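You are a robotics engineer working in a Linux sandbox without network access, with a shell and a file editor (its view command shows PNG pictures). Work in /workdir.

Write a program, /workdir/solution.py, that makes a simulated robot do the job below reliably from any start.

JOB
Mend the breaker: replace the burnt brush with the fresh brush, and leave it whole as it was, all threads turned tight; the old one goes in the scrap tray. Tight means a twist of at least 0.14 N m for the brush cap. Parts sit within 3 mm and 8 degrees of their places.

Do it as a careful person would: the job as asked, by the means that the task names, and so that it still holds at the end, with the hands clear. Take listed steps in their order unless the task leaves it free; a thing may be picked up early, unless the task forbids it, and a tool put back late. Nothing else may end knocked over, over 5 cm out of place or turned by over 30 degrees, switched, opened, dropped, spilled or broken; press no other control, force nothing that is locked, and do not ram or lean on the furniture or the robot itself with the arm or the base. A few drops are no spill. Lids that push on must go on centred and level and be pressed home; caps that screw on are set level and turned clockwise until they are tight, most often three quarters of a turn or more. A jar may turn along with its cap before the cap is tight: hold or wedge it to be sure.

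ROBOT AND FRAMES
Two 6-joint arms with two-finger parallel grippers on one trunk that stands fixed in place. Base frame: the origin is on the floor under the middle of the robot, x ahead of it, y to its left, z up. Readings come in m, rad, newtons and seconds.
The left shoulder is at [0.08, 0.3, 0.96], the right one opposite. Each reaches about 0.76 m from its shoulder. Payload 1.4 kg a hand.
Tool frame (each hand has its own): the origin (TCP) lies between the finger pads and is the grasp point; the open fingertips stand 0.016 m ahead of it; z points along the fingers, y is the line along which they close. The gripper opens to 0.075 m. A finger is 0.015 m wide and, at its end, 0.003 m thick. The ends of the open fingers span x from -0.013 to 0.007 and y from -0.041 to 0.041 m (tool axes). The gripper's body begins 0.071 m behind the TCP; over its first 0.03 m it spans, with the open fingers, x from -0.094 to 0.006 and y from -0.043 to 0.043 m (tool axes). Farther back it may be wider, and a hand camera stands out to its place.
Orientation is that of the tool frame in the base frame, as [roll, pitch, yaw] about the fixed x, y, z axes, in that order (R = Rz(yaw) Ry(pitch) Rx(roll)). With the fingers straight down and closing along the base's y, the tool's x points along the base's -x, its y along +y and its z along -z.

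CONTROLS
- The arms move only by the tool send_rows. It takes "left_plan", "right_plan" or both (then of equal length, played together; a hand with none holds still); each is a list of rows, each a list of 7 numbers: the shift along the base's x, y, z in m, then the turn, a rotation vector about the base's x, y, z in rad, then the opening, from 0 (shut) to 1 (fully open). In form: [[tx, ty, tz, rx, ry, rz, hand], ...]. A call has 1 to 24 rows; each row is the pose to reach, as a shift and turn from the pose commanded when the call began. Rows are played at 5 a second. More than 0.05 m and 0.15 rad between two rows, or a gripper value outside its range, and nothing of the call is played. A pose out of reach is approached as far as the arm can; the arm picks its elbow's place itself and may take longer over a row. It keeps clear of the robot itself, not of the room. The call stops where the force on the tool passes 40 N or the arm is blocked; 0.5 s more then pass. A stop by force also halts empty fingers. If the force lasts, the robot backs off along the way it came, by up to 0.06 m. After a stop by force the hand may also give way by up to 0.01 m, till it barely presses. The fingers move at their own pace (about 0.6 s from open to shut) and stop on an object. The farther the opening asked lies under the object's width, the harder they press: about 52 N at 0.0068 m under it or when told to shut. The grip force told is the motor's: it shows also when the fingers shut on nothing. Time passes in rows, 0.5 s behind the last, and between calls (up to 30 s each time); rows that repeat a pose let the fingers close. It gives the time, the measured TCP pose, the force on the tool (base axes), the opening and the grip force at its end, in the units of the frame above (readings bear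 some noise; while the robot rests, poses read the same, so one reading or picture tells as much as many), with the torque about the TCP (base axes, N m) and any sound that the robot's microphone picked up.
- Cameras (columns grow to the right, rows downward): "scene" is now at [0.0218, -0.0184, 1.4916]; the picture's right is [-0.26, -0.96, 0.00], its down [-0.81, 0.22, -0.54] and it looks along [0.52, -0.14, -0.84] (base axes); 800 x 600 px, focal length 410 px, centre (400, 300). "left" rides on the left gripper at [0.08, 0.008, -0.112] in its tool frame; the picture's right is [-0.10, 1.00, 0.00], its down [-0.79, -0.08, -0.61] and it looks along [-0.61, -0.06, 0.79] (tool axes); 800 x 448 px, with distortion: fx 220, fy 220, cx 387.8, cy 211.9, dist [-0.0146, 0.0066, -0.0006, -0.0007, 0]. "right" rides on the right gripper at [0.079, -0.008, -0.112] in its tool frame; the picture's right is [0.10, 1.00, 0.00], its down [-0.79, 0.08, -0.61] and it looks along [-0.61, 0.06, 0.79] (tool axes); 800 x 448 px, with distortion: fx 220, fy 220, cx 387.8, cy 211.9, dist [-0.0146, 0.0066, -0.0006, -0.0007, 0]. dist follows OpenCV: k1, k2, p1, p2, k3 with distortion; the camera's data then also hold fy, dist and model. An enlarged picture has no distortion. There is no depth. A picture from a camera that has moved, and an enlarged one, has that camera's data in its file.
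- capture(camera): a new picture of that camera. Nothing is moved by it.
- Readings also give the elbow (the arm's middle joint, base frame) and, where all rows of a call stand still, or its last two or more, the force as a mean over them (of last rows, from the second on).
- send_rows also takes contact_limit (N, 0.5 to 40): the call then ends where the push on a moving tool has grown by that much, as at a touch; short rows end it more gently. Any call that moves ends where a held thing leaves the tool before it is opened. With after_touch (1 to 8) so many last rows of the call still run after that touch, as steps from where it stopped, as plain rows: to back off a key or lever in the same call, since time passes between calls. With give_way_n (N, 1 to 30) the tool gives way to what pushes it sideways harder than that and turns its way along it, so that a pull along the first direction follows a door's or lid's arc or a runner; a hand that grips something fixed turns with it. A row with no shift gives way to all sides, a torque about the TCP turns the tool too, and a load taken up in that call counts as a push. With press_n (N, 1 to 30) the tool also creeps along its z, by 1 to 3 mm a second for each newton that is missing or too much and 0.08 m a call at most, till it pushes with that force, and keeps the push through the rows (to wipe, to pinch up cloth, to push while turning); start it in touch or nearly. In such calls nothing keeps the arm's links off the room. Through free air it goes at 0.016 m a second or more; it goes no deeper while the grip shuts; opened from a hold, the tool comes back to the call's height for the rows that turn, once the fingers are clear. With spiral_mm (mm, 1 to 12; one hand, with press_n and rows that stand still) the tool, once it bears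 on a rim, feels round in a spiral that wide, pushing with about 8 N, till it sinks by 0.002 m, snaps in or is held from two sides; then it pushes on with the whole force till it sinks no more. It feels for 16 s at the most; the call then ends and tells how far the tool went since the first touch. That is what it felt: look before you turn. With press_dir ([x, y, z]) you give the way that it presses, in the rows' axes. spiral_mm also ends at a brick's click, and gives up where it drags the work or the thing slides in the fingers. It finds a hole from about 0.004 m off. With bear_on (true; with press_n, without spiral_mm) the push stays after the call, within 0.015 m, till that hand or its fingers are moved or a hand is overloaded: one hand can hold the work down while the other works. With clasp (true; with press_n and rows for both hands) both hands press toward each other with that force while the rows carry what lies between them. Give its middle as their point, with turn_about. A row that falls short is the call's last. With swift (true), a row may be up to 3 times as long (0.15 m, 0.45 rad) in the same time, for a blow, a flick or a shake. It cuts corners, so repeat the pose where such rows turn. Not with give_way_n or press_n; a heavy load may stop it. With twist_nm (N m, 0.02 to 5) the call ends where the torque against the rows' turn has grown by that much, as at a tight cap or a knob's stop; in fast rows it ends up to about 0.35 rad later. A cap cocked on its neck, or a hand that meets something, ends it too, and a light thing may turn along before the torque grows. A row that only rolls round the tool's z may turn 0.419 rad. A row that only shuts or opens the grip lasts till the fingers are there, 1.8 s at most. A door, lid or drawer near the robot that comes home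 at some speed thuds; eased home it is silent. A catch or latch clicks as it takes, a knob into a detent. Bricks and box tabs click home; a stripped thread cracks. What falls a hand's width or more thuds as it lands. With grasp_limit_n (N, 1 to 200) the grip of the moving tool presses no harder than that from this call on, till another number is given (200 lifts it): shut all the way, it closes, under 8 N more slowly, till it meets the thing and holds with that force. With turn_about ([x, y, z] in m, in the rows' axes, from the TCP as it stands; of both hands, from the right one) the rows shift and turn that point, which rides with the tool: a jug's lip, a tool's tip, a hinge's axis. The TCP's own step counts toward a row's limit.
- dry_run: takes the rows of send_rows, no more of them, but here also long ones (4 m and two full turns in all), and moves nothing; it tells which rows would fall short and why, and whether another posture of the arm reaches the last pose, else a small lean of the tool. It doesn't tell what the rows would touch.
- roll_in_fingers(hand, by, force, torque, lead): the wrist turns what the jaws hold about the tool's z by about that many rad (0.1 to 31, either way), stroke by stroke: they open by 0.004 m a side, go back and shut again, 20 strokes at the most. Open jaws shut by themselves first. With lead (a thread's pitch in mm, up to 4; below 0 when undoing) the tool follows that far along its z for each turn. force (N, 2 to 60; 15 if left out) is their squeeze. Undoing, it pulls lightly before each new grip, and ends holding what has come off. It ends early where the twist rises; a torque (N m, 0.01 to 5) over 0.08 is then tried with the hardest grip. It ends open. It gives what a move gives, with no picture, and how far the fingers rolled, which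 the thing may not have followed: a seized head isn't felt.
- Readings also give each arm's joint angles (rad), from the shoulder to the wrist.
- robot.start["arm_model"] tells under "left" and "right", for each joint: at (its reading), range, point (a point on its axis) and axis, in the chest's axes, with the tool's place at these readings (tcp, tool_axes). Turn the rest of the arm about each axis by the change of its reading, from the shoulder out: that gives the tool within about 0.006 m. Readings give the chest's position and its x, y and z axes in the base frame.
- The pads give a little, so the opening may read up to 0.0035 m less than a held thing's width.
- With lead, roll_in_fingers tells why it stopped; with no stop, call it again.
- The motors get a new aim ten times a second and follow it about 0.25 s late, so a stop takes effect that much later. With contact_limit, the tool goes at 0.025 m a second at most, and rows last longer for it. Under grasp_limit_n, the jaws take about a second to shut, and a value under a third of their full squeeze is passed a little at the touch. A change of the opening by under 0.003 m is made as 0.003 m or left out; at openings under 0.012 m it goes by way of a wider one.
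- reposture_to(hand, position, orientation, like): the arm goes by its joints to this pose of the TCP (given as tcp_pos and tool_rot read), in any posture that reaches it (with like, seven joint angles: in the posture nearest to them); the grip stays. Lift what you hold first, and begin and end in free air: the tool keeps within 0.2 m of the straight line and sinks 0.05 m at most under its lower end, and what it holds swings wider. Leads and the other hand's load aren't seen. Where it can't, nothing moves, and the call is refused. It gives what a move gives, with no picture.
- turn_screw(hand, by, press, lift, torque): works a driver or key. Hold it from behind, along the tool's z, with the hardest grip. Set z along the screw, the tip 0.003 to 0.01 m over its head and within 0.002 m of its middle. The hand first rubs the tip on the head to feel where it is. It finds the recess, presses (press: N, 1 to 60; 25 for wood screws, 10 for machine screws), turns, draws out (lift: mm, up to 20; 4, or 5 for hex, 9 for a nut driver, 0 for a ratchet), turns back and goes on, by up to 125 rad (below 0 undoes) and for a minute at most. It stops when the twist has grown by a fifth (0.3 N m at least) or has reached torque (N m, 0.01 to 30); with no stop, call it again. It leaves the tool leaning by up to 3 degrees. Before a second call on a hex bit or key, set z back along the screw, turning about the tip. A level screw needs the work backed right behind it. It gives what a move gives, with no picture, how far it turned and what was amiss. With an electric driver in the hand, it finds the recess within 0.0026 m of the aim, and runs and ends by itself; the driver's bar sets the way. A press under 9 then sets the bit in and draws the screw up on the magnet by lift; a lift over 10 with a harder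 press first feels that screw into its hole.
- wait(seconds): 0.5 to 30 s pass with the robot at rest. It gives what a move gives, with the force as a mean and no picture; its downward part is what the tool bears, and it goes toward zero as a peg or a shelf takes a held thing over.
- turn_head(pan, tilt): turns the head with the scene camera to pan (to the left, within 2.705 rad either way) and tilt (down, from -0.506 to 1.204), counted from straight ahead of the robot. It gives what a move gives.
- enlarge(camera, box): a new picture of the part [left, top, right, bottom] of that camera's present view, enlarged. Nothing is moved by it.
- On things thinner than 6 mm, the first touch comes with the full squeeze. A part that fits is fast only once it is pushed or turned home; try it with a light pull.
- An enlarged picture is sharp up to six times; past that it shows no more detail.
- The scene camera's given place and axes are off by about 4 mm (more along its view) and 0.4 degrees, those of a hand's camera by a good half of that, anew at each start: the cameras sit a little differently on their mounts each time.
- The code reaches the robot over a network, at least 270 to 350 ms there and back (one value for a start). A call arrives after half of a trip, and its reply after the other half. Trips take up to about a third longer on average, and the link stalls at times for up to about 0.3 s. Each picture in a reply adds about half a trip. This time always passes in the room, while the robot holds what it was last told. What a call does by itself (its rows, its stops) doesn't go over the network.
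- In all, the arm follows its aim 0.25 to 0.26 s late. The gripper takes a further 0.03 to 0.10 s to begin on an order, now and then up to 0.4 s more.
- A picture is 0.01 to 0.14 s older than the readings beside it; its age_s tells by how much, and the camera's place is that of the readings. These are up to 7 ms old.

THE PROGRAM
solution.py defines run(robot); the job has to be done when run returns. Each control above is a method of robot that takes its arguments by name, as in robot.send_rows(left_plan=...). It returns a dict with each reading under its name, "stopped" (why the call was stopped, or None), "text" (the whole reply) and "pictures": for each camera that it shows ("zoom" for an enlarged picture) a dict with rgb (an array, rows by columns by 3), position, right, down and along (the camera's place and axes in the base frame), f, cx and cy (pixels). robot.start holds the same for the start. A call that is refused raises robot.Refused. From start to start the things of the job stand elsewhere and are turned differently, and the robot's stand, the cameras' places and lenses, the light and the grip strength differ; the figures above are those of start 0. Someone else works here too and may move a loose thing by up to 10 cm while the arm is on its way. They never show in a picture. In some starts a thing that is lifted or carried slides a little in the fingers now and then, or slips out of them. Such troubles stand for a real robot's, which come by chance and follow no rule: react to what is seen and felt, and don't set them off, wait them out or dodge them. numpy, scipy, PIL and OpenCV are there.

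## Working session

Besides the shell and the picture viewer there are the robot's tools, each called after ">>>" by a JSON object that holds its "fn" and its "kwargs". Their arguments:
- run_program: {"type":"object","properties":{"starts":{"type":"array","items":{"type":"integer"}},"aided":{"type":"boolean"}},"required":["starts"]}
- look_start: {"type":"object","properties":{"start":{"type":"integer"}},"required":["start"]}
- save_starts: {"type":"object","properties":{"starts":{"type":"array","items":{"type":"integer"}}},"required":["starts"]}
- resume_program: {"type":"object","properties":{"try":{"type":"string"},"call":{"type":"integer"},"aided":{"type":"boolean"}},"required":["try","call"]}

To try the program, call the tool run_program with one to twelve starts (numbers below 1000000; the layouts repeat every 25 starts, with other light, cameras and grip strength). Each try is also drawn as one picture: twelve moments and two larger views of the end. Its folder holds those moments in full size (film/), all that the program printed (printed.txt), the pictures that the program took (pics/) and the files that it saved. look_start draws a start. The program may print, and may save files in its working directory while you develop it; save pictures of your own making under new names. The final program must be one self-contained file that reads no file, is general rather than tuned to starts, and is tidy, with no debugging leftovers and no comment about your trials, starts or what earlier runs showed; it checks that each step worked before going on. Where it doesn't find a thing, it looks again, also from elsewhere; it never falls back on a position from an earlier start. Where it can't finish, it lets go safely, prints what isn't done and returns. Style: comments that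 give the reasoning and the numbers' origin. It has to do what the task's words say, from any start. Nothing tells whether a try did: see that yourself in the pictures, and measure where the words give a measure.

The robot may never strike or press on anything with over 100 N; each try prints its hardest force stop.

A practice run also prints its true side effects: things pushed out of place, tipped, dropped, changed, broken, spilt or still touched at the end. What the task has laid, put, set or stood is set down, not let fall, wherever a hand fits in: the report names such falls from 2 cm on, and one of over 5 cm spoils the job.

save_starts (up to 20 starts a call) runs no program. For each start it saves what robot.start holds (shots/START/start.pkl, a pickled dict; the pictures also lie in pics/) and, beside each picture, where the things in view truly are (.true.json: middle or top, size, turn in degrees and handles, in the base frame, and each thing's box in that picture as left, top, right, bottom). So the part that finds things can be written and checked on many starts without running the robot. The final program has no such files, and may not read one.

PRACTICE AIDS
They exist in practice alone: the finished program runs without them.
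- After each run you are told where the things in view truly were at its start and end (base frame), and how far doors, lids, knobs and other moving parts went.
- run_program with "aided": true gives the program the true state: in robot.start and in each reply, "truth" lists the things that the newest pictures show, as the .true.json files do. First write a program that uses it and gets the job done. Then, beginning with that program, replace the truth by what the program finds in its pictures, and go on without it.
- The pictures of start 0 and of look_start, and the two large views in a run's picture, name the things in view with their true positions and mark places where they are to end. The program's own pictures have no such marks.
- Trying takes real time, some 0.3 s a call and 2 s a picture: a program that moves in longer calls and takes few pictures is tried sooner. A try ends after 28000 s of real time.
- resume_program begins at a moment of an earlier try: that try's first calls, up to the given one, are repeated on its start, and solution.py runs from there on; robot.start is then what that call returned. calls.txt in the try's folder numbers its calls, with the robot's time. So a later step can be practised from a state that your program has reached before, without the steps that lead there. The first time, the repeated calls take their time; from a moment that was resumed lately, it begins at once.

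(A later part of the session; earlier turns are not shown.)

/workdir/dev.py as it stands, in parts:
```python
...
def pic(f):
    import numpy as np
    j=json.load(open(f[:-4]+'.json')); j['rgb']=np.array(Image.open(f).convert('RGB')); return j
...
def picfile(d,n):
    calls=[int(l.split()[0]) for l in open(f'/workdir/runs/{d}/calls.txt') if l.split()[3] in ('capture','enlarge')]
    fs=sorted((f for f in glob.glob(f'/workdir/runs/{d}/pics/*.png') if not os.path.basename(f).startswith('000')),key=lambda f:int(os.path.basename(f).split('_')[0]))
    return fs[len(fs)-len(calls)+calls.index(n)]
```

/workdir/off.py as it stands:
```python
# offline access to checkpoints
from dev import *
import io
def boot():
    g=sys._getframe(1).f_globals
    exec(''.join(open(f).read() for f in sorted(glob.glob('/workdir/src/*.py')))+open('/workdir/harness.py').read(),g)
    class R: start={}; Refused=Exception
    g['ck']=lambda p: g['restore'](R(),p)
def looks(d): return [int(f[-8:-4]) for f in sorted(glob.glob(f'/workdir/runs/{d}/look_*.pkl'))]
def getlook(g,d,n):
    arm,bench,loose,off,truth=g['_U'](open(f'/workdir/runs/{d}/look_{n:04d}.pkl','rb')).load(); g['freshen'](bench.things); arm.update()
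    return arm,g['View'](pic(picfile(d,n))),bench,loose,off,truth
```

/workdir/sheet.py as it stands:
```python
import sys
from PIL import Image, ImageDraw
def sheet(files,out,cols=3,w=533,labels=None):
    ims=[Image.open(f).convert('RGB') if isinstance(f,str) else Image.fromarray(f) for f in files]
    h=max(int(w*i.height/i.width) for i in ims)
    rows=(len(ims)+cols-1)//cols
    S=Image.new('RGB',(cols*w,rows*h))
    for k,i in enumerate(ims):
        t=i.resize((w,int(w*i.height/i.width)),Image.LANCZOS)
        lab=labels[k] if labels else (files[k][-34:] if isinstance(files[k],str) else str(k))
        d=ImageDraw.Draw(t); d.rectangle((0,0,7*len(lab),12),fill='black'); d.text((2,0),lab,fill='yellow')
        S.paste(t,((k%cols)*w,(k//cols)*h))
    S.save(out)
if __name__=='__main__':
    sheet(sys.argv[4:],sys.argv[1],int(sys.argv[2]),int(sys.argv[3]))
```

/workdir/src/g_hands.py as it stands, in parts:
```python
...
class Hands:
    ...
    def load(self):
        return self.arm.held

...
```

```bash
cd /workdir && cat > t13.py <<'E'
from off import *
boot()
ims=[]
for d in ('048_start600725','048_start600310'):
    fs=sorted(glob.glob(f'runs/{d}/pics/*_zoom.png'),key=lambda f:int(os.path.basename(f)[:-9]))
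    c=[]
    for f in fs:
        j=json.load(open(f[:-4]+'.json'))
        if j['position'][2]>1.3: continue
        a=np.array(Image.open(f).convert('RGB')).astype(float)
        m=(a[...,0]>1.5*a[...,1])&(a[...,0]>1.5*a[...,2])&(a[...,0]>70)
        n,lab,st,cen=cv2.connectedComponentsWithStats(m.astype(np.uint8))
        k=[i for i in range(1,n) if 9000<st[i,4]<45000 and st[i,2]<260 and st[i,3]<300 and 130<cen[i][0]<670 and 110<cen[i][1]<330]
        if k: c.append((f,cen[k[0]]))
    row=[]
    for f,p in [c[0],c[len(c)//3],c[2*len(c)//3],c[-2],c[-1]]:
        a=np.pad(np.array(Image.open(f).convert('RGB')),((150,150),(150,150),(0,0))); x,y=(p+150).astype(int)
        row.append(a[y-130:y+130,x-125:x+125])
    ims.append(np.hstack(row))
Image.fromarray(np.vstack(ims)).save('tmp.png')
E
python3 t13.py; for d in runs/046_*; do echo -n "${d#runs/046_start}: "; grep -h "cover moved" $d/log.txt | grep -o "yaw [-0-9]*/[-0-9.]*" | awk -F'[ /]' '{d=$2-$3; while(d>180)d-=360; while(d<-180)d+=360; printf "%d ",d}'; echo; done
```

```text
52003: 0 0 -1 0 -1 -1 0 0 -1 0 
88102: 0 0 0 0 1 1 1 0 
88104: 0 0 0 0 0 0 0 0 
88105: 0 0 2 2 1 1 2 
88106: 0 0 0 0 0 0 0 0 
88107: 1 1 1 1 0 -1 0 0 
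88109: 1 1 1 2 2 2 2 0 
88110: 0 0 0 1 2 1 1 0 
88111: 0 0 0 -1 -1 -1 -2 0 
88116: 0 0 0 0 0 0 0 0 1 0 
88117: 0 0 5 5 6 6 6 5 
88119: 0 0 0 0 0 0 0 0 
```

View /workdir/tmp.png

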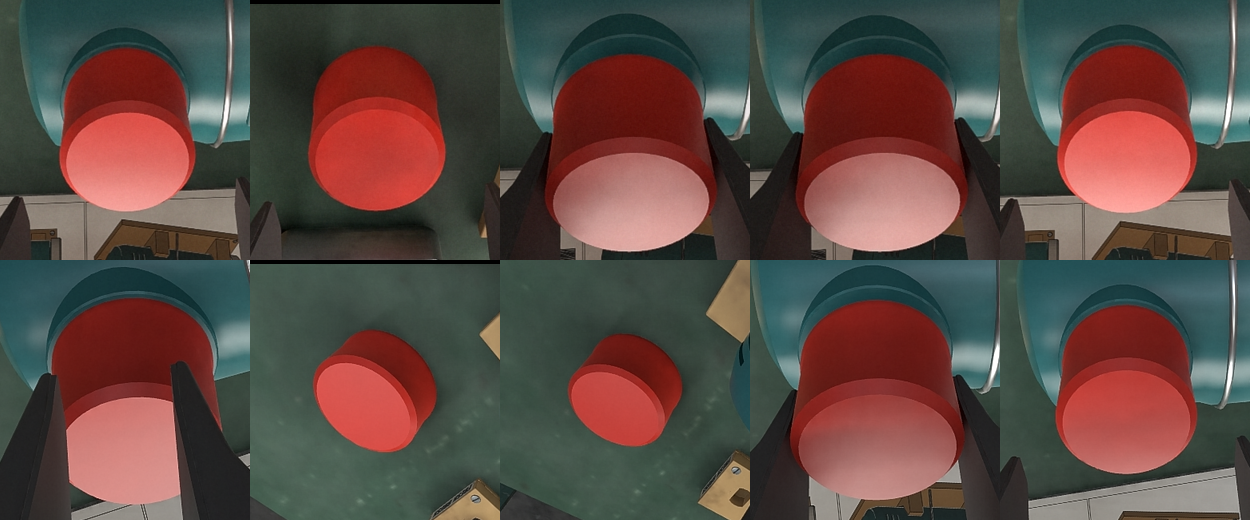

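>>> {"fn": "run_program", "kwargs": {"starts": [710022,710123,710224,710305,710407,710509,710612,710715,710816,710918,711019,711101]}}

```text
start 710022: the program ran to its end; ended at 666 s after 373 calls; force stops 0; side effects: none; picture: runs/049_start710022/film.png
truly, at the start (base frame, m): fresh brush middle [0.485, 0.02, 0.765], turned -81.0 degrees; brush cover middle [0.443, 0.155, 0.866], turned -81.0 degrees; scrap top [0.388, 0.019, 0.744], turned 44.0 degrees; red tray middle [0.326, 0.476, 0.758], turned -81.0 degrees; brush leaflet middle [0.681, 0.292, 0.873], turned -72.0 degrees; scrap tray middle [0.388, 0.019, 0.754], turned 44.0 degrees
truly, at the end (base frame, m): fresh brush middle [0.444, 0.155, 0.854], turned -81.0 degrees; brush cover middle [0.443, 0.155, 0.866], turned -81.0 degrees; burnt brush middle [0.389, 0.019, 0.766], turned -81.0 degrees; scrap top [0.388, 0.019, 0.744], turned 44.0 degrees; red tray middle [0.326, 0.476, 0.758], turned -81.0 degrees; brush leaflet middle [0.681, 0.292, 0.873], turned -72.0 degrees
The cap stands a twist of 0.29 N m, as read at the wrist.
Done: fresh brush in, cap tight, cover home, burnt brush in the scrap tray.

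start 710123: the program ran to its end; ended at 682 s after 356 calls; force stops 0; side effects: none; picture: runs/049_start710123/film.png
truly, at the start (base frame, m): fresh brush middle [0.485, -0.03, 0.765], turned -81.0 degrees; brush cover middle [0.443, 0.105, 0.866], turned -81.0 degrees; scrap top [0.389, -0.048, 0.744], turned 88.0 degrees; red tray middle [0.326, 0.426, 0.758], turned -81.0 degrees; scrap tray middle [0.389, -0.048, 0.754], turned 88.0 degrees; brush leaflet middle [0.707, 0.199, 0.873], turned -72.0 degrees
truly, at the end (base frame, m): fresh brush middle [0.444, 0.106, 0.854], turned -81.0 degrees; brush cover middle [0.443, 0.105, 0.866], turned -81.0 degrees; burnt brush middle [0.39, -0.048, 0.766], turned -80.0 degrees; scrap top [0.389, -0.048, 0.744], turned 88.0 degrees; red tray middle [0.326, 0.426, 0.758], turned -81.0 degrees
The cap stands a twist of 0.29 N m, as read at the wrist.
Done: fresh brush in, cap tight, cover home, burnt brush in the scrap tray.

start 710224: the program ran to its end; ended at 674 s after 375 calls; force stops 0; side effects: none; picture: runs/049_start710224/film.png
truly, at the start (base frame, m): fresh brush middle [0.485, -0.03, 0.765], turned -81.0 degrees; brush cover middle [0.443, 0.105, 0.866], turned -81.0 degrees; scrap top [0.311, 0.034, 0.744], turned 141.0 degrees; red tray middle [0.326, 0.426, 0.758], turned -81.0 degrees; scrap tray middle [0.311, 0.034, 0.754], turned 141.0 degrees; brush leaflet middle [0.714, 0.192, 0.873], turned -73.0 degrees
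truly, at the end (base frame, m): fresh brush middle [0.444, 0.105, 0.854], turned -81.0 degrees; brush cover middle [0.443, 0.105, 0.866], turned -81.0 degrees; burnt brush middle [0.311, 0.032, 0.766], turned -80.0 degrees; scrap top [0.311, 0.034, 0.744], turned 141.0 degrees; red tray middle [0.326, 0.426, 0.758], turned -81.0 degrees
The cap stands a twist of 0.31 N m, as read at the wrist.
Done: fresh brush in, cap tight, cover home, burnt brush in the scrap tray.

start 710305: the program ran to its end; ended at 775 s after 421 calls; force stops 0; side effects: none; picture: runs/049_start710305/film.png
truly, at the start (base frame, m): fresh brush middle [0.485, -0.08, 0.765], turned -81.0 degrees; brush cover middle [0.443, 0.055, 0.866], turned -81.0 degrees; scrap top [0.32, -0.104, 0.744], turned -76.0 degrees; red tray middle [0.326, 0.376, 0.758], turned -81.0 degrees; scrap tray middle [0.32, -0.104, 0.754], turned -76.0 degrees; brush leaflet middle [0.644, 0.163, 0.873], turned -79.0 degrees
truly, at the end (base frame, m): fresh brush middle [0.444, 0.056, 0.854], turned -81.0 degrees; brush cover middle [0.443, 0.055, 0.866], turned -82.0 degrees; burnt brush middle [0.32, -0.104, 0.766], turned -121.0 degrees; scrap top [0.32, -0.104, 0.744], turned -76.0 degrees; red tray middle [0.326, 0.376, 0.758], turned -81.0 degrees; scrap tray middle [0.32, -0.104, 0.754], turned -76.0 degrees; brush leaflet middle [0.644, 0.163, 0.873], turned -79.0 degrees
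While trying to scrap the burnt brush: the burnt brush has slipped out of the fingers
The cap stands a twist of 0.34 N m, as read at the wrist.
Done: fresh brush in, cap tight, cover home, burnt brush in the scrap tray.

start 710407: the program ran to its end; ended at 753 s after 409 calls; force stops 0; side effects: none; picture: runs/049_start710407/film.png
truly, at the start (base frame, m): fresh brush middle [0.485, -0.13, 0.765], turned -81.0 degrees; brush cover middle [0.443, 0.005, 0.866], turned -81.0 degrees; scrap top [0.33, -0.149, 0.744], turned -73.0 degrees; red tray middle [0.326, 0.326, 0.758], turned -81.0 degrees; scrap tray middle [0.33, -0.149, 0.754], turned -73.0 degrees; brush leaflet middle [0.627, 0.129, 0.873], turned -94.0 degrees
truly, at the end (base frame, m): fresh brush middle [0.444, 0.006, 0.854], turned -81.0 degrees; brush cover middle [0.443, 0.005, 0.866], turned -81.0 degrees; burnt brush middle [0.332, -0.15, 0.766], turned -120.0 degrees; scrap top [0.33, -0.149, 0.744], turned -73.0 degrees; red tray middle [0.326, 0.326, 0.758], turned -81.0 degrees; scrap tray middle [0.33, -0.149, 0.754], turned -73.0 degrees; brush leaflet middle [0.627, 0.129, 0.873], turned -94.0 degrees
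The cap stands a twist of 0.36 N m, as read at the wrist.
Done: fresh brush in, cap tight, cover home, burnt brush in the scrap tray.

start 710509: the program ran to its end; ended at 694 s after 365 calls; force stops 0; side effects: none; picture: runs/049_start710509/film.png
truly, at the start (base frame, m): fresh brush middle [0.485, -0.18, 0.765], turned -81.0 degrees; brush cover middle [0.443, -0.045, 0.866], turned -81.0 degrees; scrap top [0.321, -0.138, 0.744], turned -161.0 degrees; red tray middle [0.326, 0.276, 0.758], turned -81.0 degrees; scrap tray middle [0.321, -0.138, 0.754], turned -161.0 degrees; brush leaflet middle [0.661, 0.087, 0.873], turned -81.0 degrees
truly, at the end (base frame, m): fresh brush middle [0.444, -0.045, 0.854], turned -81.0 degrees; brush cover middle [0.443, -0.045, 0.866], turned -81.0 degrees; burnt brush middle [0.32, -0.139, 0.766], turned -50.0 degrees; scrap top [0.321, -0.138, 0.744], turned -161.0 degrees; red tray middle [0.326, 0.276, 0.758], turned -81.0 degrees; scrap tray middle [0.321, -0.138, 0.754], turned -161.0 degrees
The cap stands a twist of 0.35 N m, as read at the wrist.
Done: fresh brush in, cap tight, cover home, burnt brush in the scrap tray.

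start 710612: the program ran to its end; ended at 661 s after 371 calls; force stops 0; side effects: none; picture: runs/049_start710612/film.png
truly, at the start (base frame, m): fresh brush middle [0.485, -0.18, 0.765], turned -81.0 degrees; brush cover middle [0.443, -0.045, 0.866], turned -81.0 degrees; scrap top [0.335, -0.226, 0.744], turned 153.0 degrees; red tray middle [0.326, 0.276, 0.758], turned -81.0 degrees; scrap tray middle [0.335, -0.226, 0.754], turned 153.0 degrees; brush leaflet middle [0.678, 0.014, 0.873], turned -69.0 degrees
truly, at the end (base frame, m): brush cover middle [0.443, -0.045, 0.866], turned -81.0 degrees; burnt brush middle [0.334, -0.226, 0.766], turned -80.0 degrees; scrap top [0.335, -0.226, 0.744], turned 153.0 degrees; red tray middle [0.326, 0.276, 0.758], turned -81.0 degrees; scrap tray middle [0.335, -0.226, 0.754], turned 153.0 degrees
The cap stands a twist of 0.42 N m, as read at the wrist.
Done: fresh brush in, cap tight, cover home, burnt brush in the scrap tray.

start 710715: the program ran to its end; ended at 687 s after 366 calls; force stops 0; side effects: none; picture: runs/049_start710715/film.png
truly, at the start (base frame, m): fresh brush middle [0.485, -0.08, 0.765], turned -81.0 degrees; brush cover middle [0.443, 0.055, 0.866], turned -81.0 degrees; scrap top [0.333, -0.008, 0.744], turned -92.0 degrees; red tray middle [0.326, 0.376, 0.758], turned -81.0 degrees; scrap tray middle [0.333, -0.008, 0.754], turned -92.0 degrees; brush leaflet middle [0.701, 0.125, 0.873], turned -77.0 degrees
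truly, at the end (base frame, m): fresh brush middle [0.444, 0.055, 0.854], turned -81.0 degrees; brush cover middle [0.443, 0.055, 0.866], turned -81.0 degrees; burnt brush middle [0.332, -0.009, 0.766], turned -81.0 degrees; scrap top [0.333, -0.008, 0.744], turned -92.0 degrees; red tray middle [0.326, 0.376, 0.758], turned -81.0 degrees
The cap stands a twist of 0.46 N m, as read at the wrist.
Done: fresh brush in, cap tight, cover home, burnt brush in the scrap tray.

start 710816: the program ran to its end; ended at 723 s after 389 calls; force stops 0; side effects: none; picture: runs/049_start710816/film.png
truly, at the start (base frame, m): fresh brush middle [0.485, -0.03, 0.765], turned -81.0 degrees; brush cover middle [0.443, 0.105, 0.866], turned -81.0 degrees; scrap top [0.377, -0.019, 0.744], turned 14.0 degrees; red tray middle [0.326, 0.426, 0.758], turned -81.0 degrees; brush leaflet middle [0.676, 0.173, 0.873], turned -83.0 degrees; scrap tray middle [0.377, -0.019, 0.754], turned 14.0 degrees
truly, at the end (base frame, m): fresh brush middle [0.444, 0.105, 0.854], turned -81.0 degrees; brush cover middle [0.443, 0.105, 0.866], turned -81.0 degrees; burnt brush middle [0.376, -0.019, 0.766], turned -81.0 degrees; scrap top [0.377, -0.019, 0.744], turned 14.0 degrees; red tray middle [0.326, 0.426, 0.758], turned -81.0 degrees
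The cap stands a twist of 0.27 N m, as read at the wrist.
Done: fresh brush in, cap tight, cover home, burnt brush in the scrap tray.

start 710918: the program ran to its end; ended at 698 s after 379 calls; force stops 0; side effects: none; picture: runs/049_start710918/film.png
truly, at the start (base frame, m): fresh brush middle [0.485, -0.08, 0.765], turned -81.0 degrees; brush cover middle [0.443, 0.055, 0.866], turned -81.0 degrees; scrap top [0.34, -0.038, 0.744], turned -89.0 degrees; red tray middle [0.326, 0.376, 0.758], turned -81.0 degrees; scrap tray middle [0.34, -0.038, 0.754], turned -89.0 degrees; brush leaflet middle [0.671, 0.091, 0.873], turned -81.0 degrees
truly, at the end (base frame, m): fresh brush middle [0.443, 0.055, 0.854], turned -81.0 degrees; brush cover middle [0.443, 0.055, 0.866], turned -81.0 degrees; burnt brush middle [0.338, -0.038, 0.766], turned -80.0 degrees; scrap top [0.34, -0.038, 0.744], turned -89.0 degrees; red tray middle [0.326, 0.376, 0.758], turned -81.0 degrees
The cap stands a twist of 0.28 N m, as read at the wrist.
Done: fresh brush in, cap tight, cover home, burnt brush in the scrap tray.

start 711019: the program ran to its end; ended at 697 s after 384 calls; force stops 0; side effects: none; picture: runs/049_start711019/film.png
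truly, at the start (base frame, m): fresh brush middle [0.485, -0.18, 0.765], turned -81.0 degrees; brush cover middle [0.443, -0.045, 0.866], turned -81.0 degrees; scrap top [0.337, -0.216, 0.744], turned -48.0 degrees; red tray middle [0.326, 0.276, 0.758], turned -81.0 degrees; scrap tray middle [0.337, -0.216, 0.754], turned -48.0 degrees; brush leaflet middle [0.691, 0.071, 0.873], turned -69.0 degrees
truly, at the end (base frame, m): brush cover middle [0.443, -0.045, 0.866], turned -81.0 degrees; burnt brush middle [0.336, -0.217, 0.766], turned -80.0 degrees; scrap top [0.337, -0.216, 0.744], turned -48.0 degrees; red tray middle [0.326, 0.276, 0.758], turned -81.0 degrees; scrap tray middle [0.337, -0.216, 0.754], turned -48.0 degrees
The cap stands a twist of 0.29 N m, as read at the wrist.
Done: fresh brush in, cap tight, cover home, burnt brush in the scrap tray.

start 711101: the program ran to its end; ended at 701 s after 371 calls; force stops 0; side effects: none; picture: runs/049_start711101/film.png
truly, at the start (base frame, m): fresh brush middle [0.485, 0.02, 0.765], turned -81.0 degrees; brush cover middle [0.443, 0.155, 0.866], turned -81.0 degrees; scrap top [0.322, -0.016, 0.744], turned -81.0 degrees; red tray middle [0.326, 0.476, 0.758], turned -81.0 degrees; brush leaflet middle [0.674, 0.255, 0.873], turned -77.0 degrees; scrap tray middle [0.322, -0.016, 0.754], turned -81.0 degrees
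truly, at the end (base frame, m): fresh brush middle [0.444, 0.155, 0.854], turned -82.0 degrees; brush cover middle [0.443, 0.155, 0.866], turned -81.0 degrees; burnt brush middle [0.323, -0.017, 0.766], turned -81.0 degrees; scrap top [0.322, -0.016, 0.744], turned -81.0 degrees; red tray middle [0.326, 0.476, 0.758], turned -81.0 degrees; brush leaflet middle [0.674, 0.255, 0.873], turned -77.0 degrees
The cap stands a twist of 0.27 N m, as read at the wrist.
Done: fresh brush in, cap tight, cover home, burnt brush in the scrap tray.
```

```bash
cd /workdir && cat > t14.py <<'E'
from dev import *
import numpy as np, cv2
ims=[]
for d,which in (('049_start710612',4),('049_start711019',4),('049_start710305',3)):
    calls=[l.split() for l in open(f'runs/{d}/calls.txt')]
    heads=[int(c[0]) for c in calls if c[3]=='turn_head']
    h=heads[which]
    prev=max(int(c[0]) for c in calls if c[3]=='enlarge' and int(c[0])<h)
    a=pic(picfile(d,prev))['rgb']; b=pic(picfile(d,h+2))['rgb']
    ims.append(np.vstack([cv2.resize(a,(420,235),interpolation=cv2.INTER_AREA),cv2.resize(b,(420,315),interpolation=cv2.INTER_AREA)]))
Image.fromarray(np.hstack(ims)).save('tmp.png')
E
python3 t14.py; md5sum solution.py; grep -n "truth\|open(\|pickle" solution.py | wc -l
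```

```text
7be40f9655741b9d2c4ab55e7d92a368  solution.py
0
```

View /workdir/tmp.png

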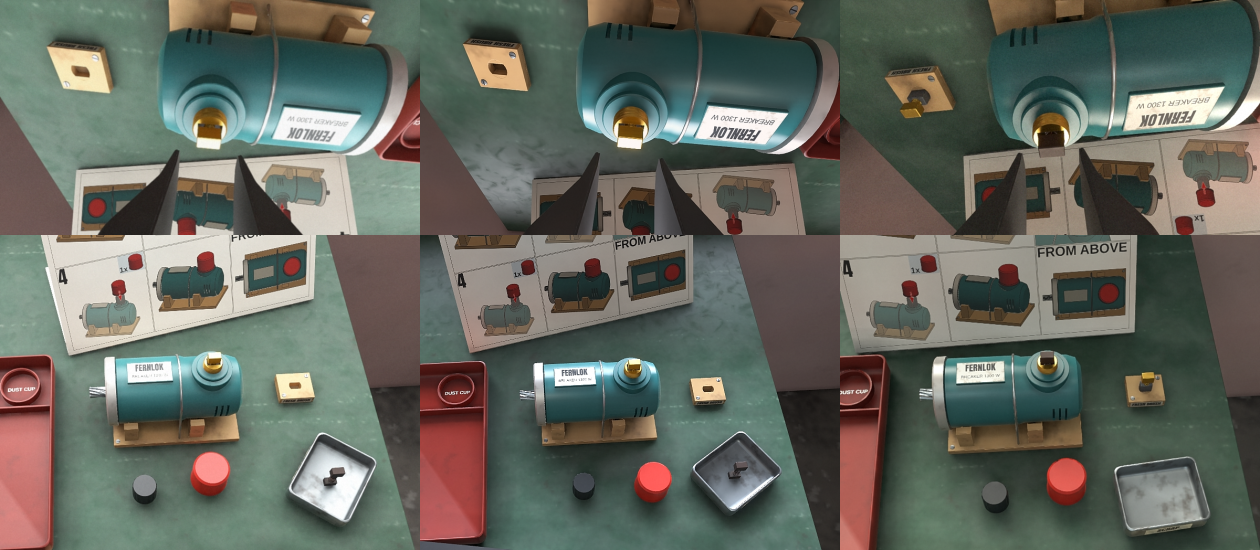

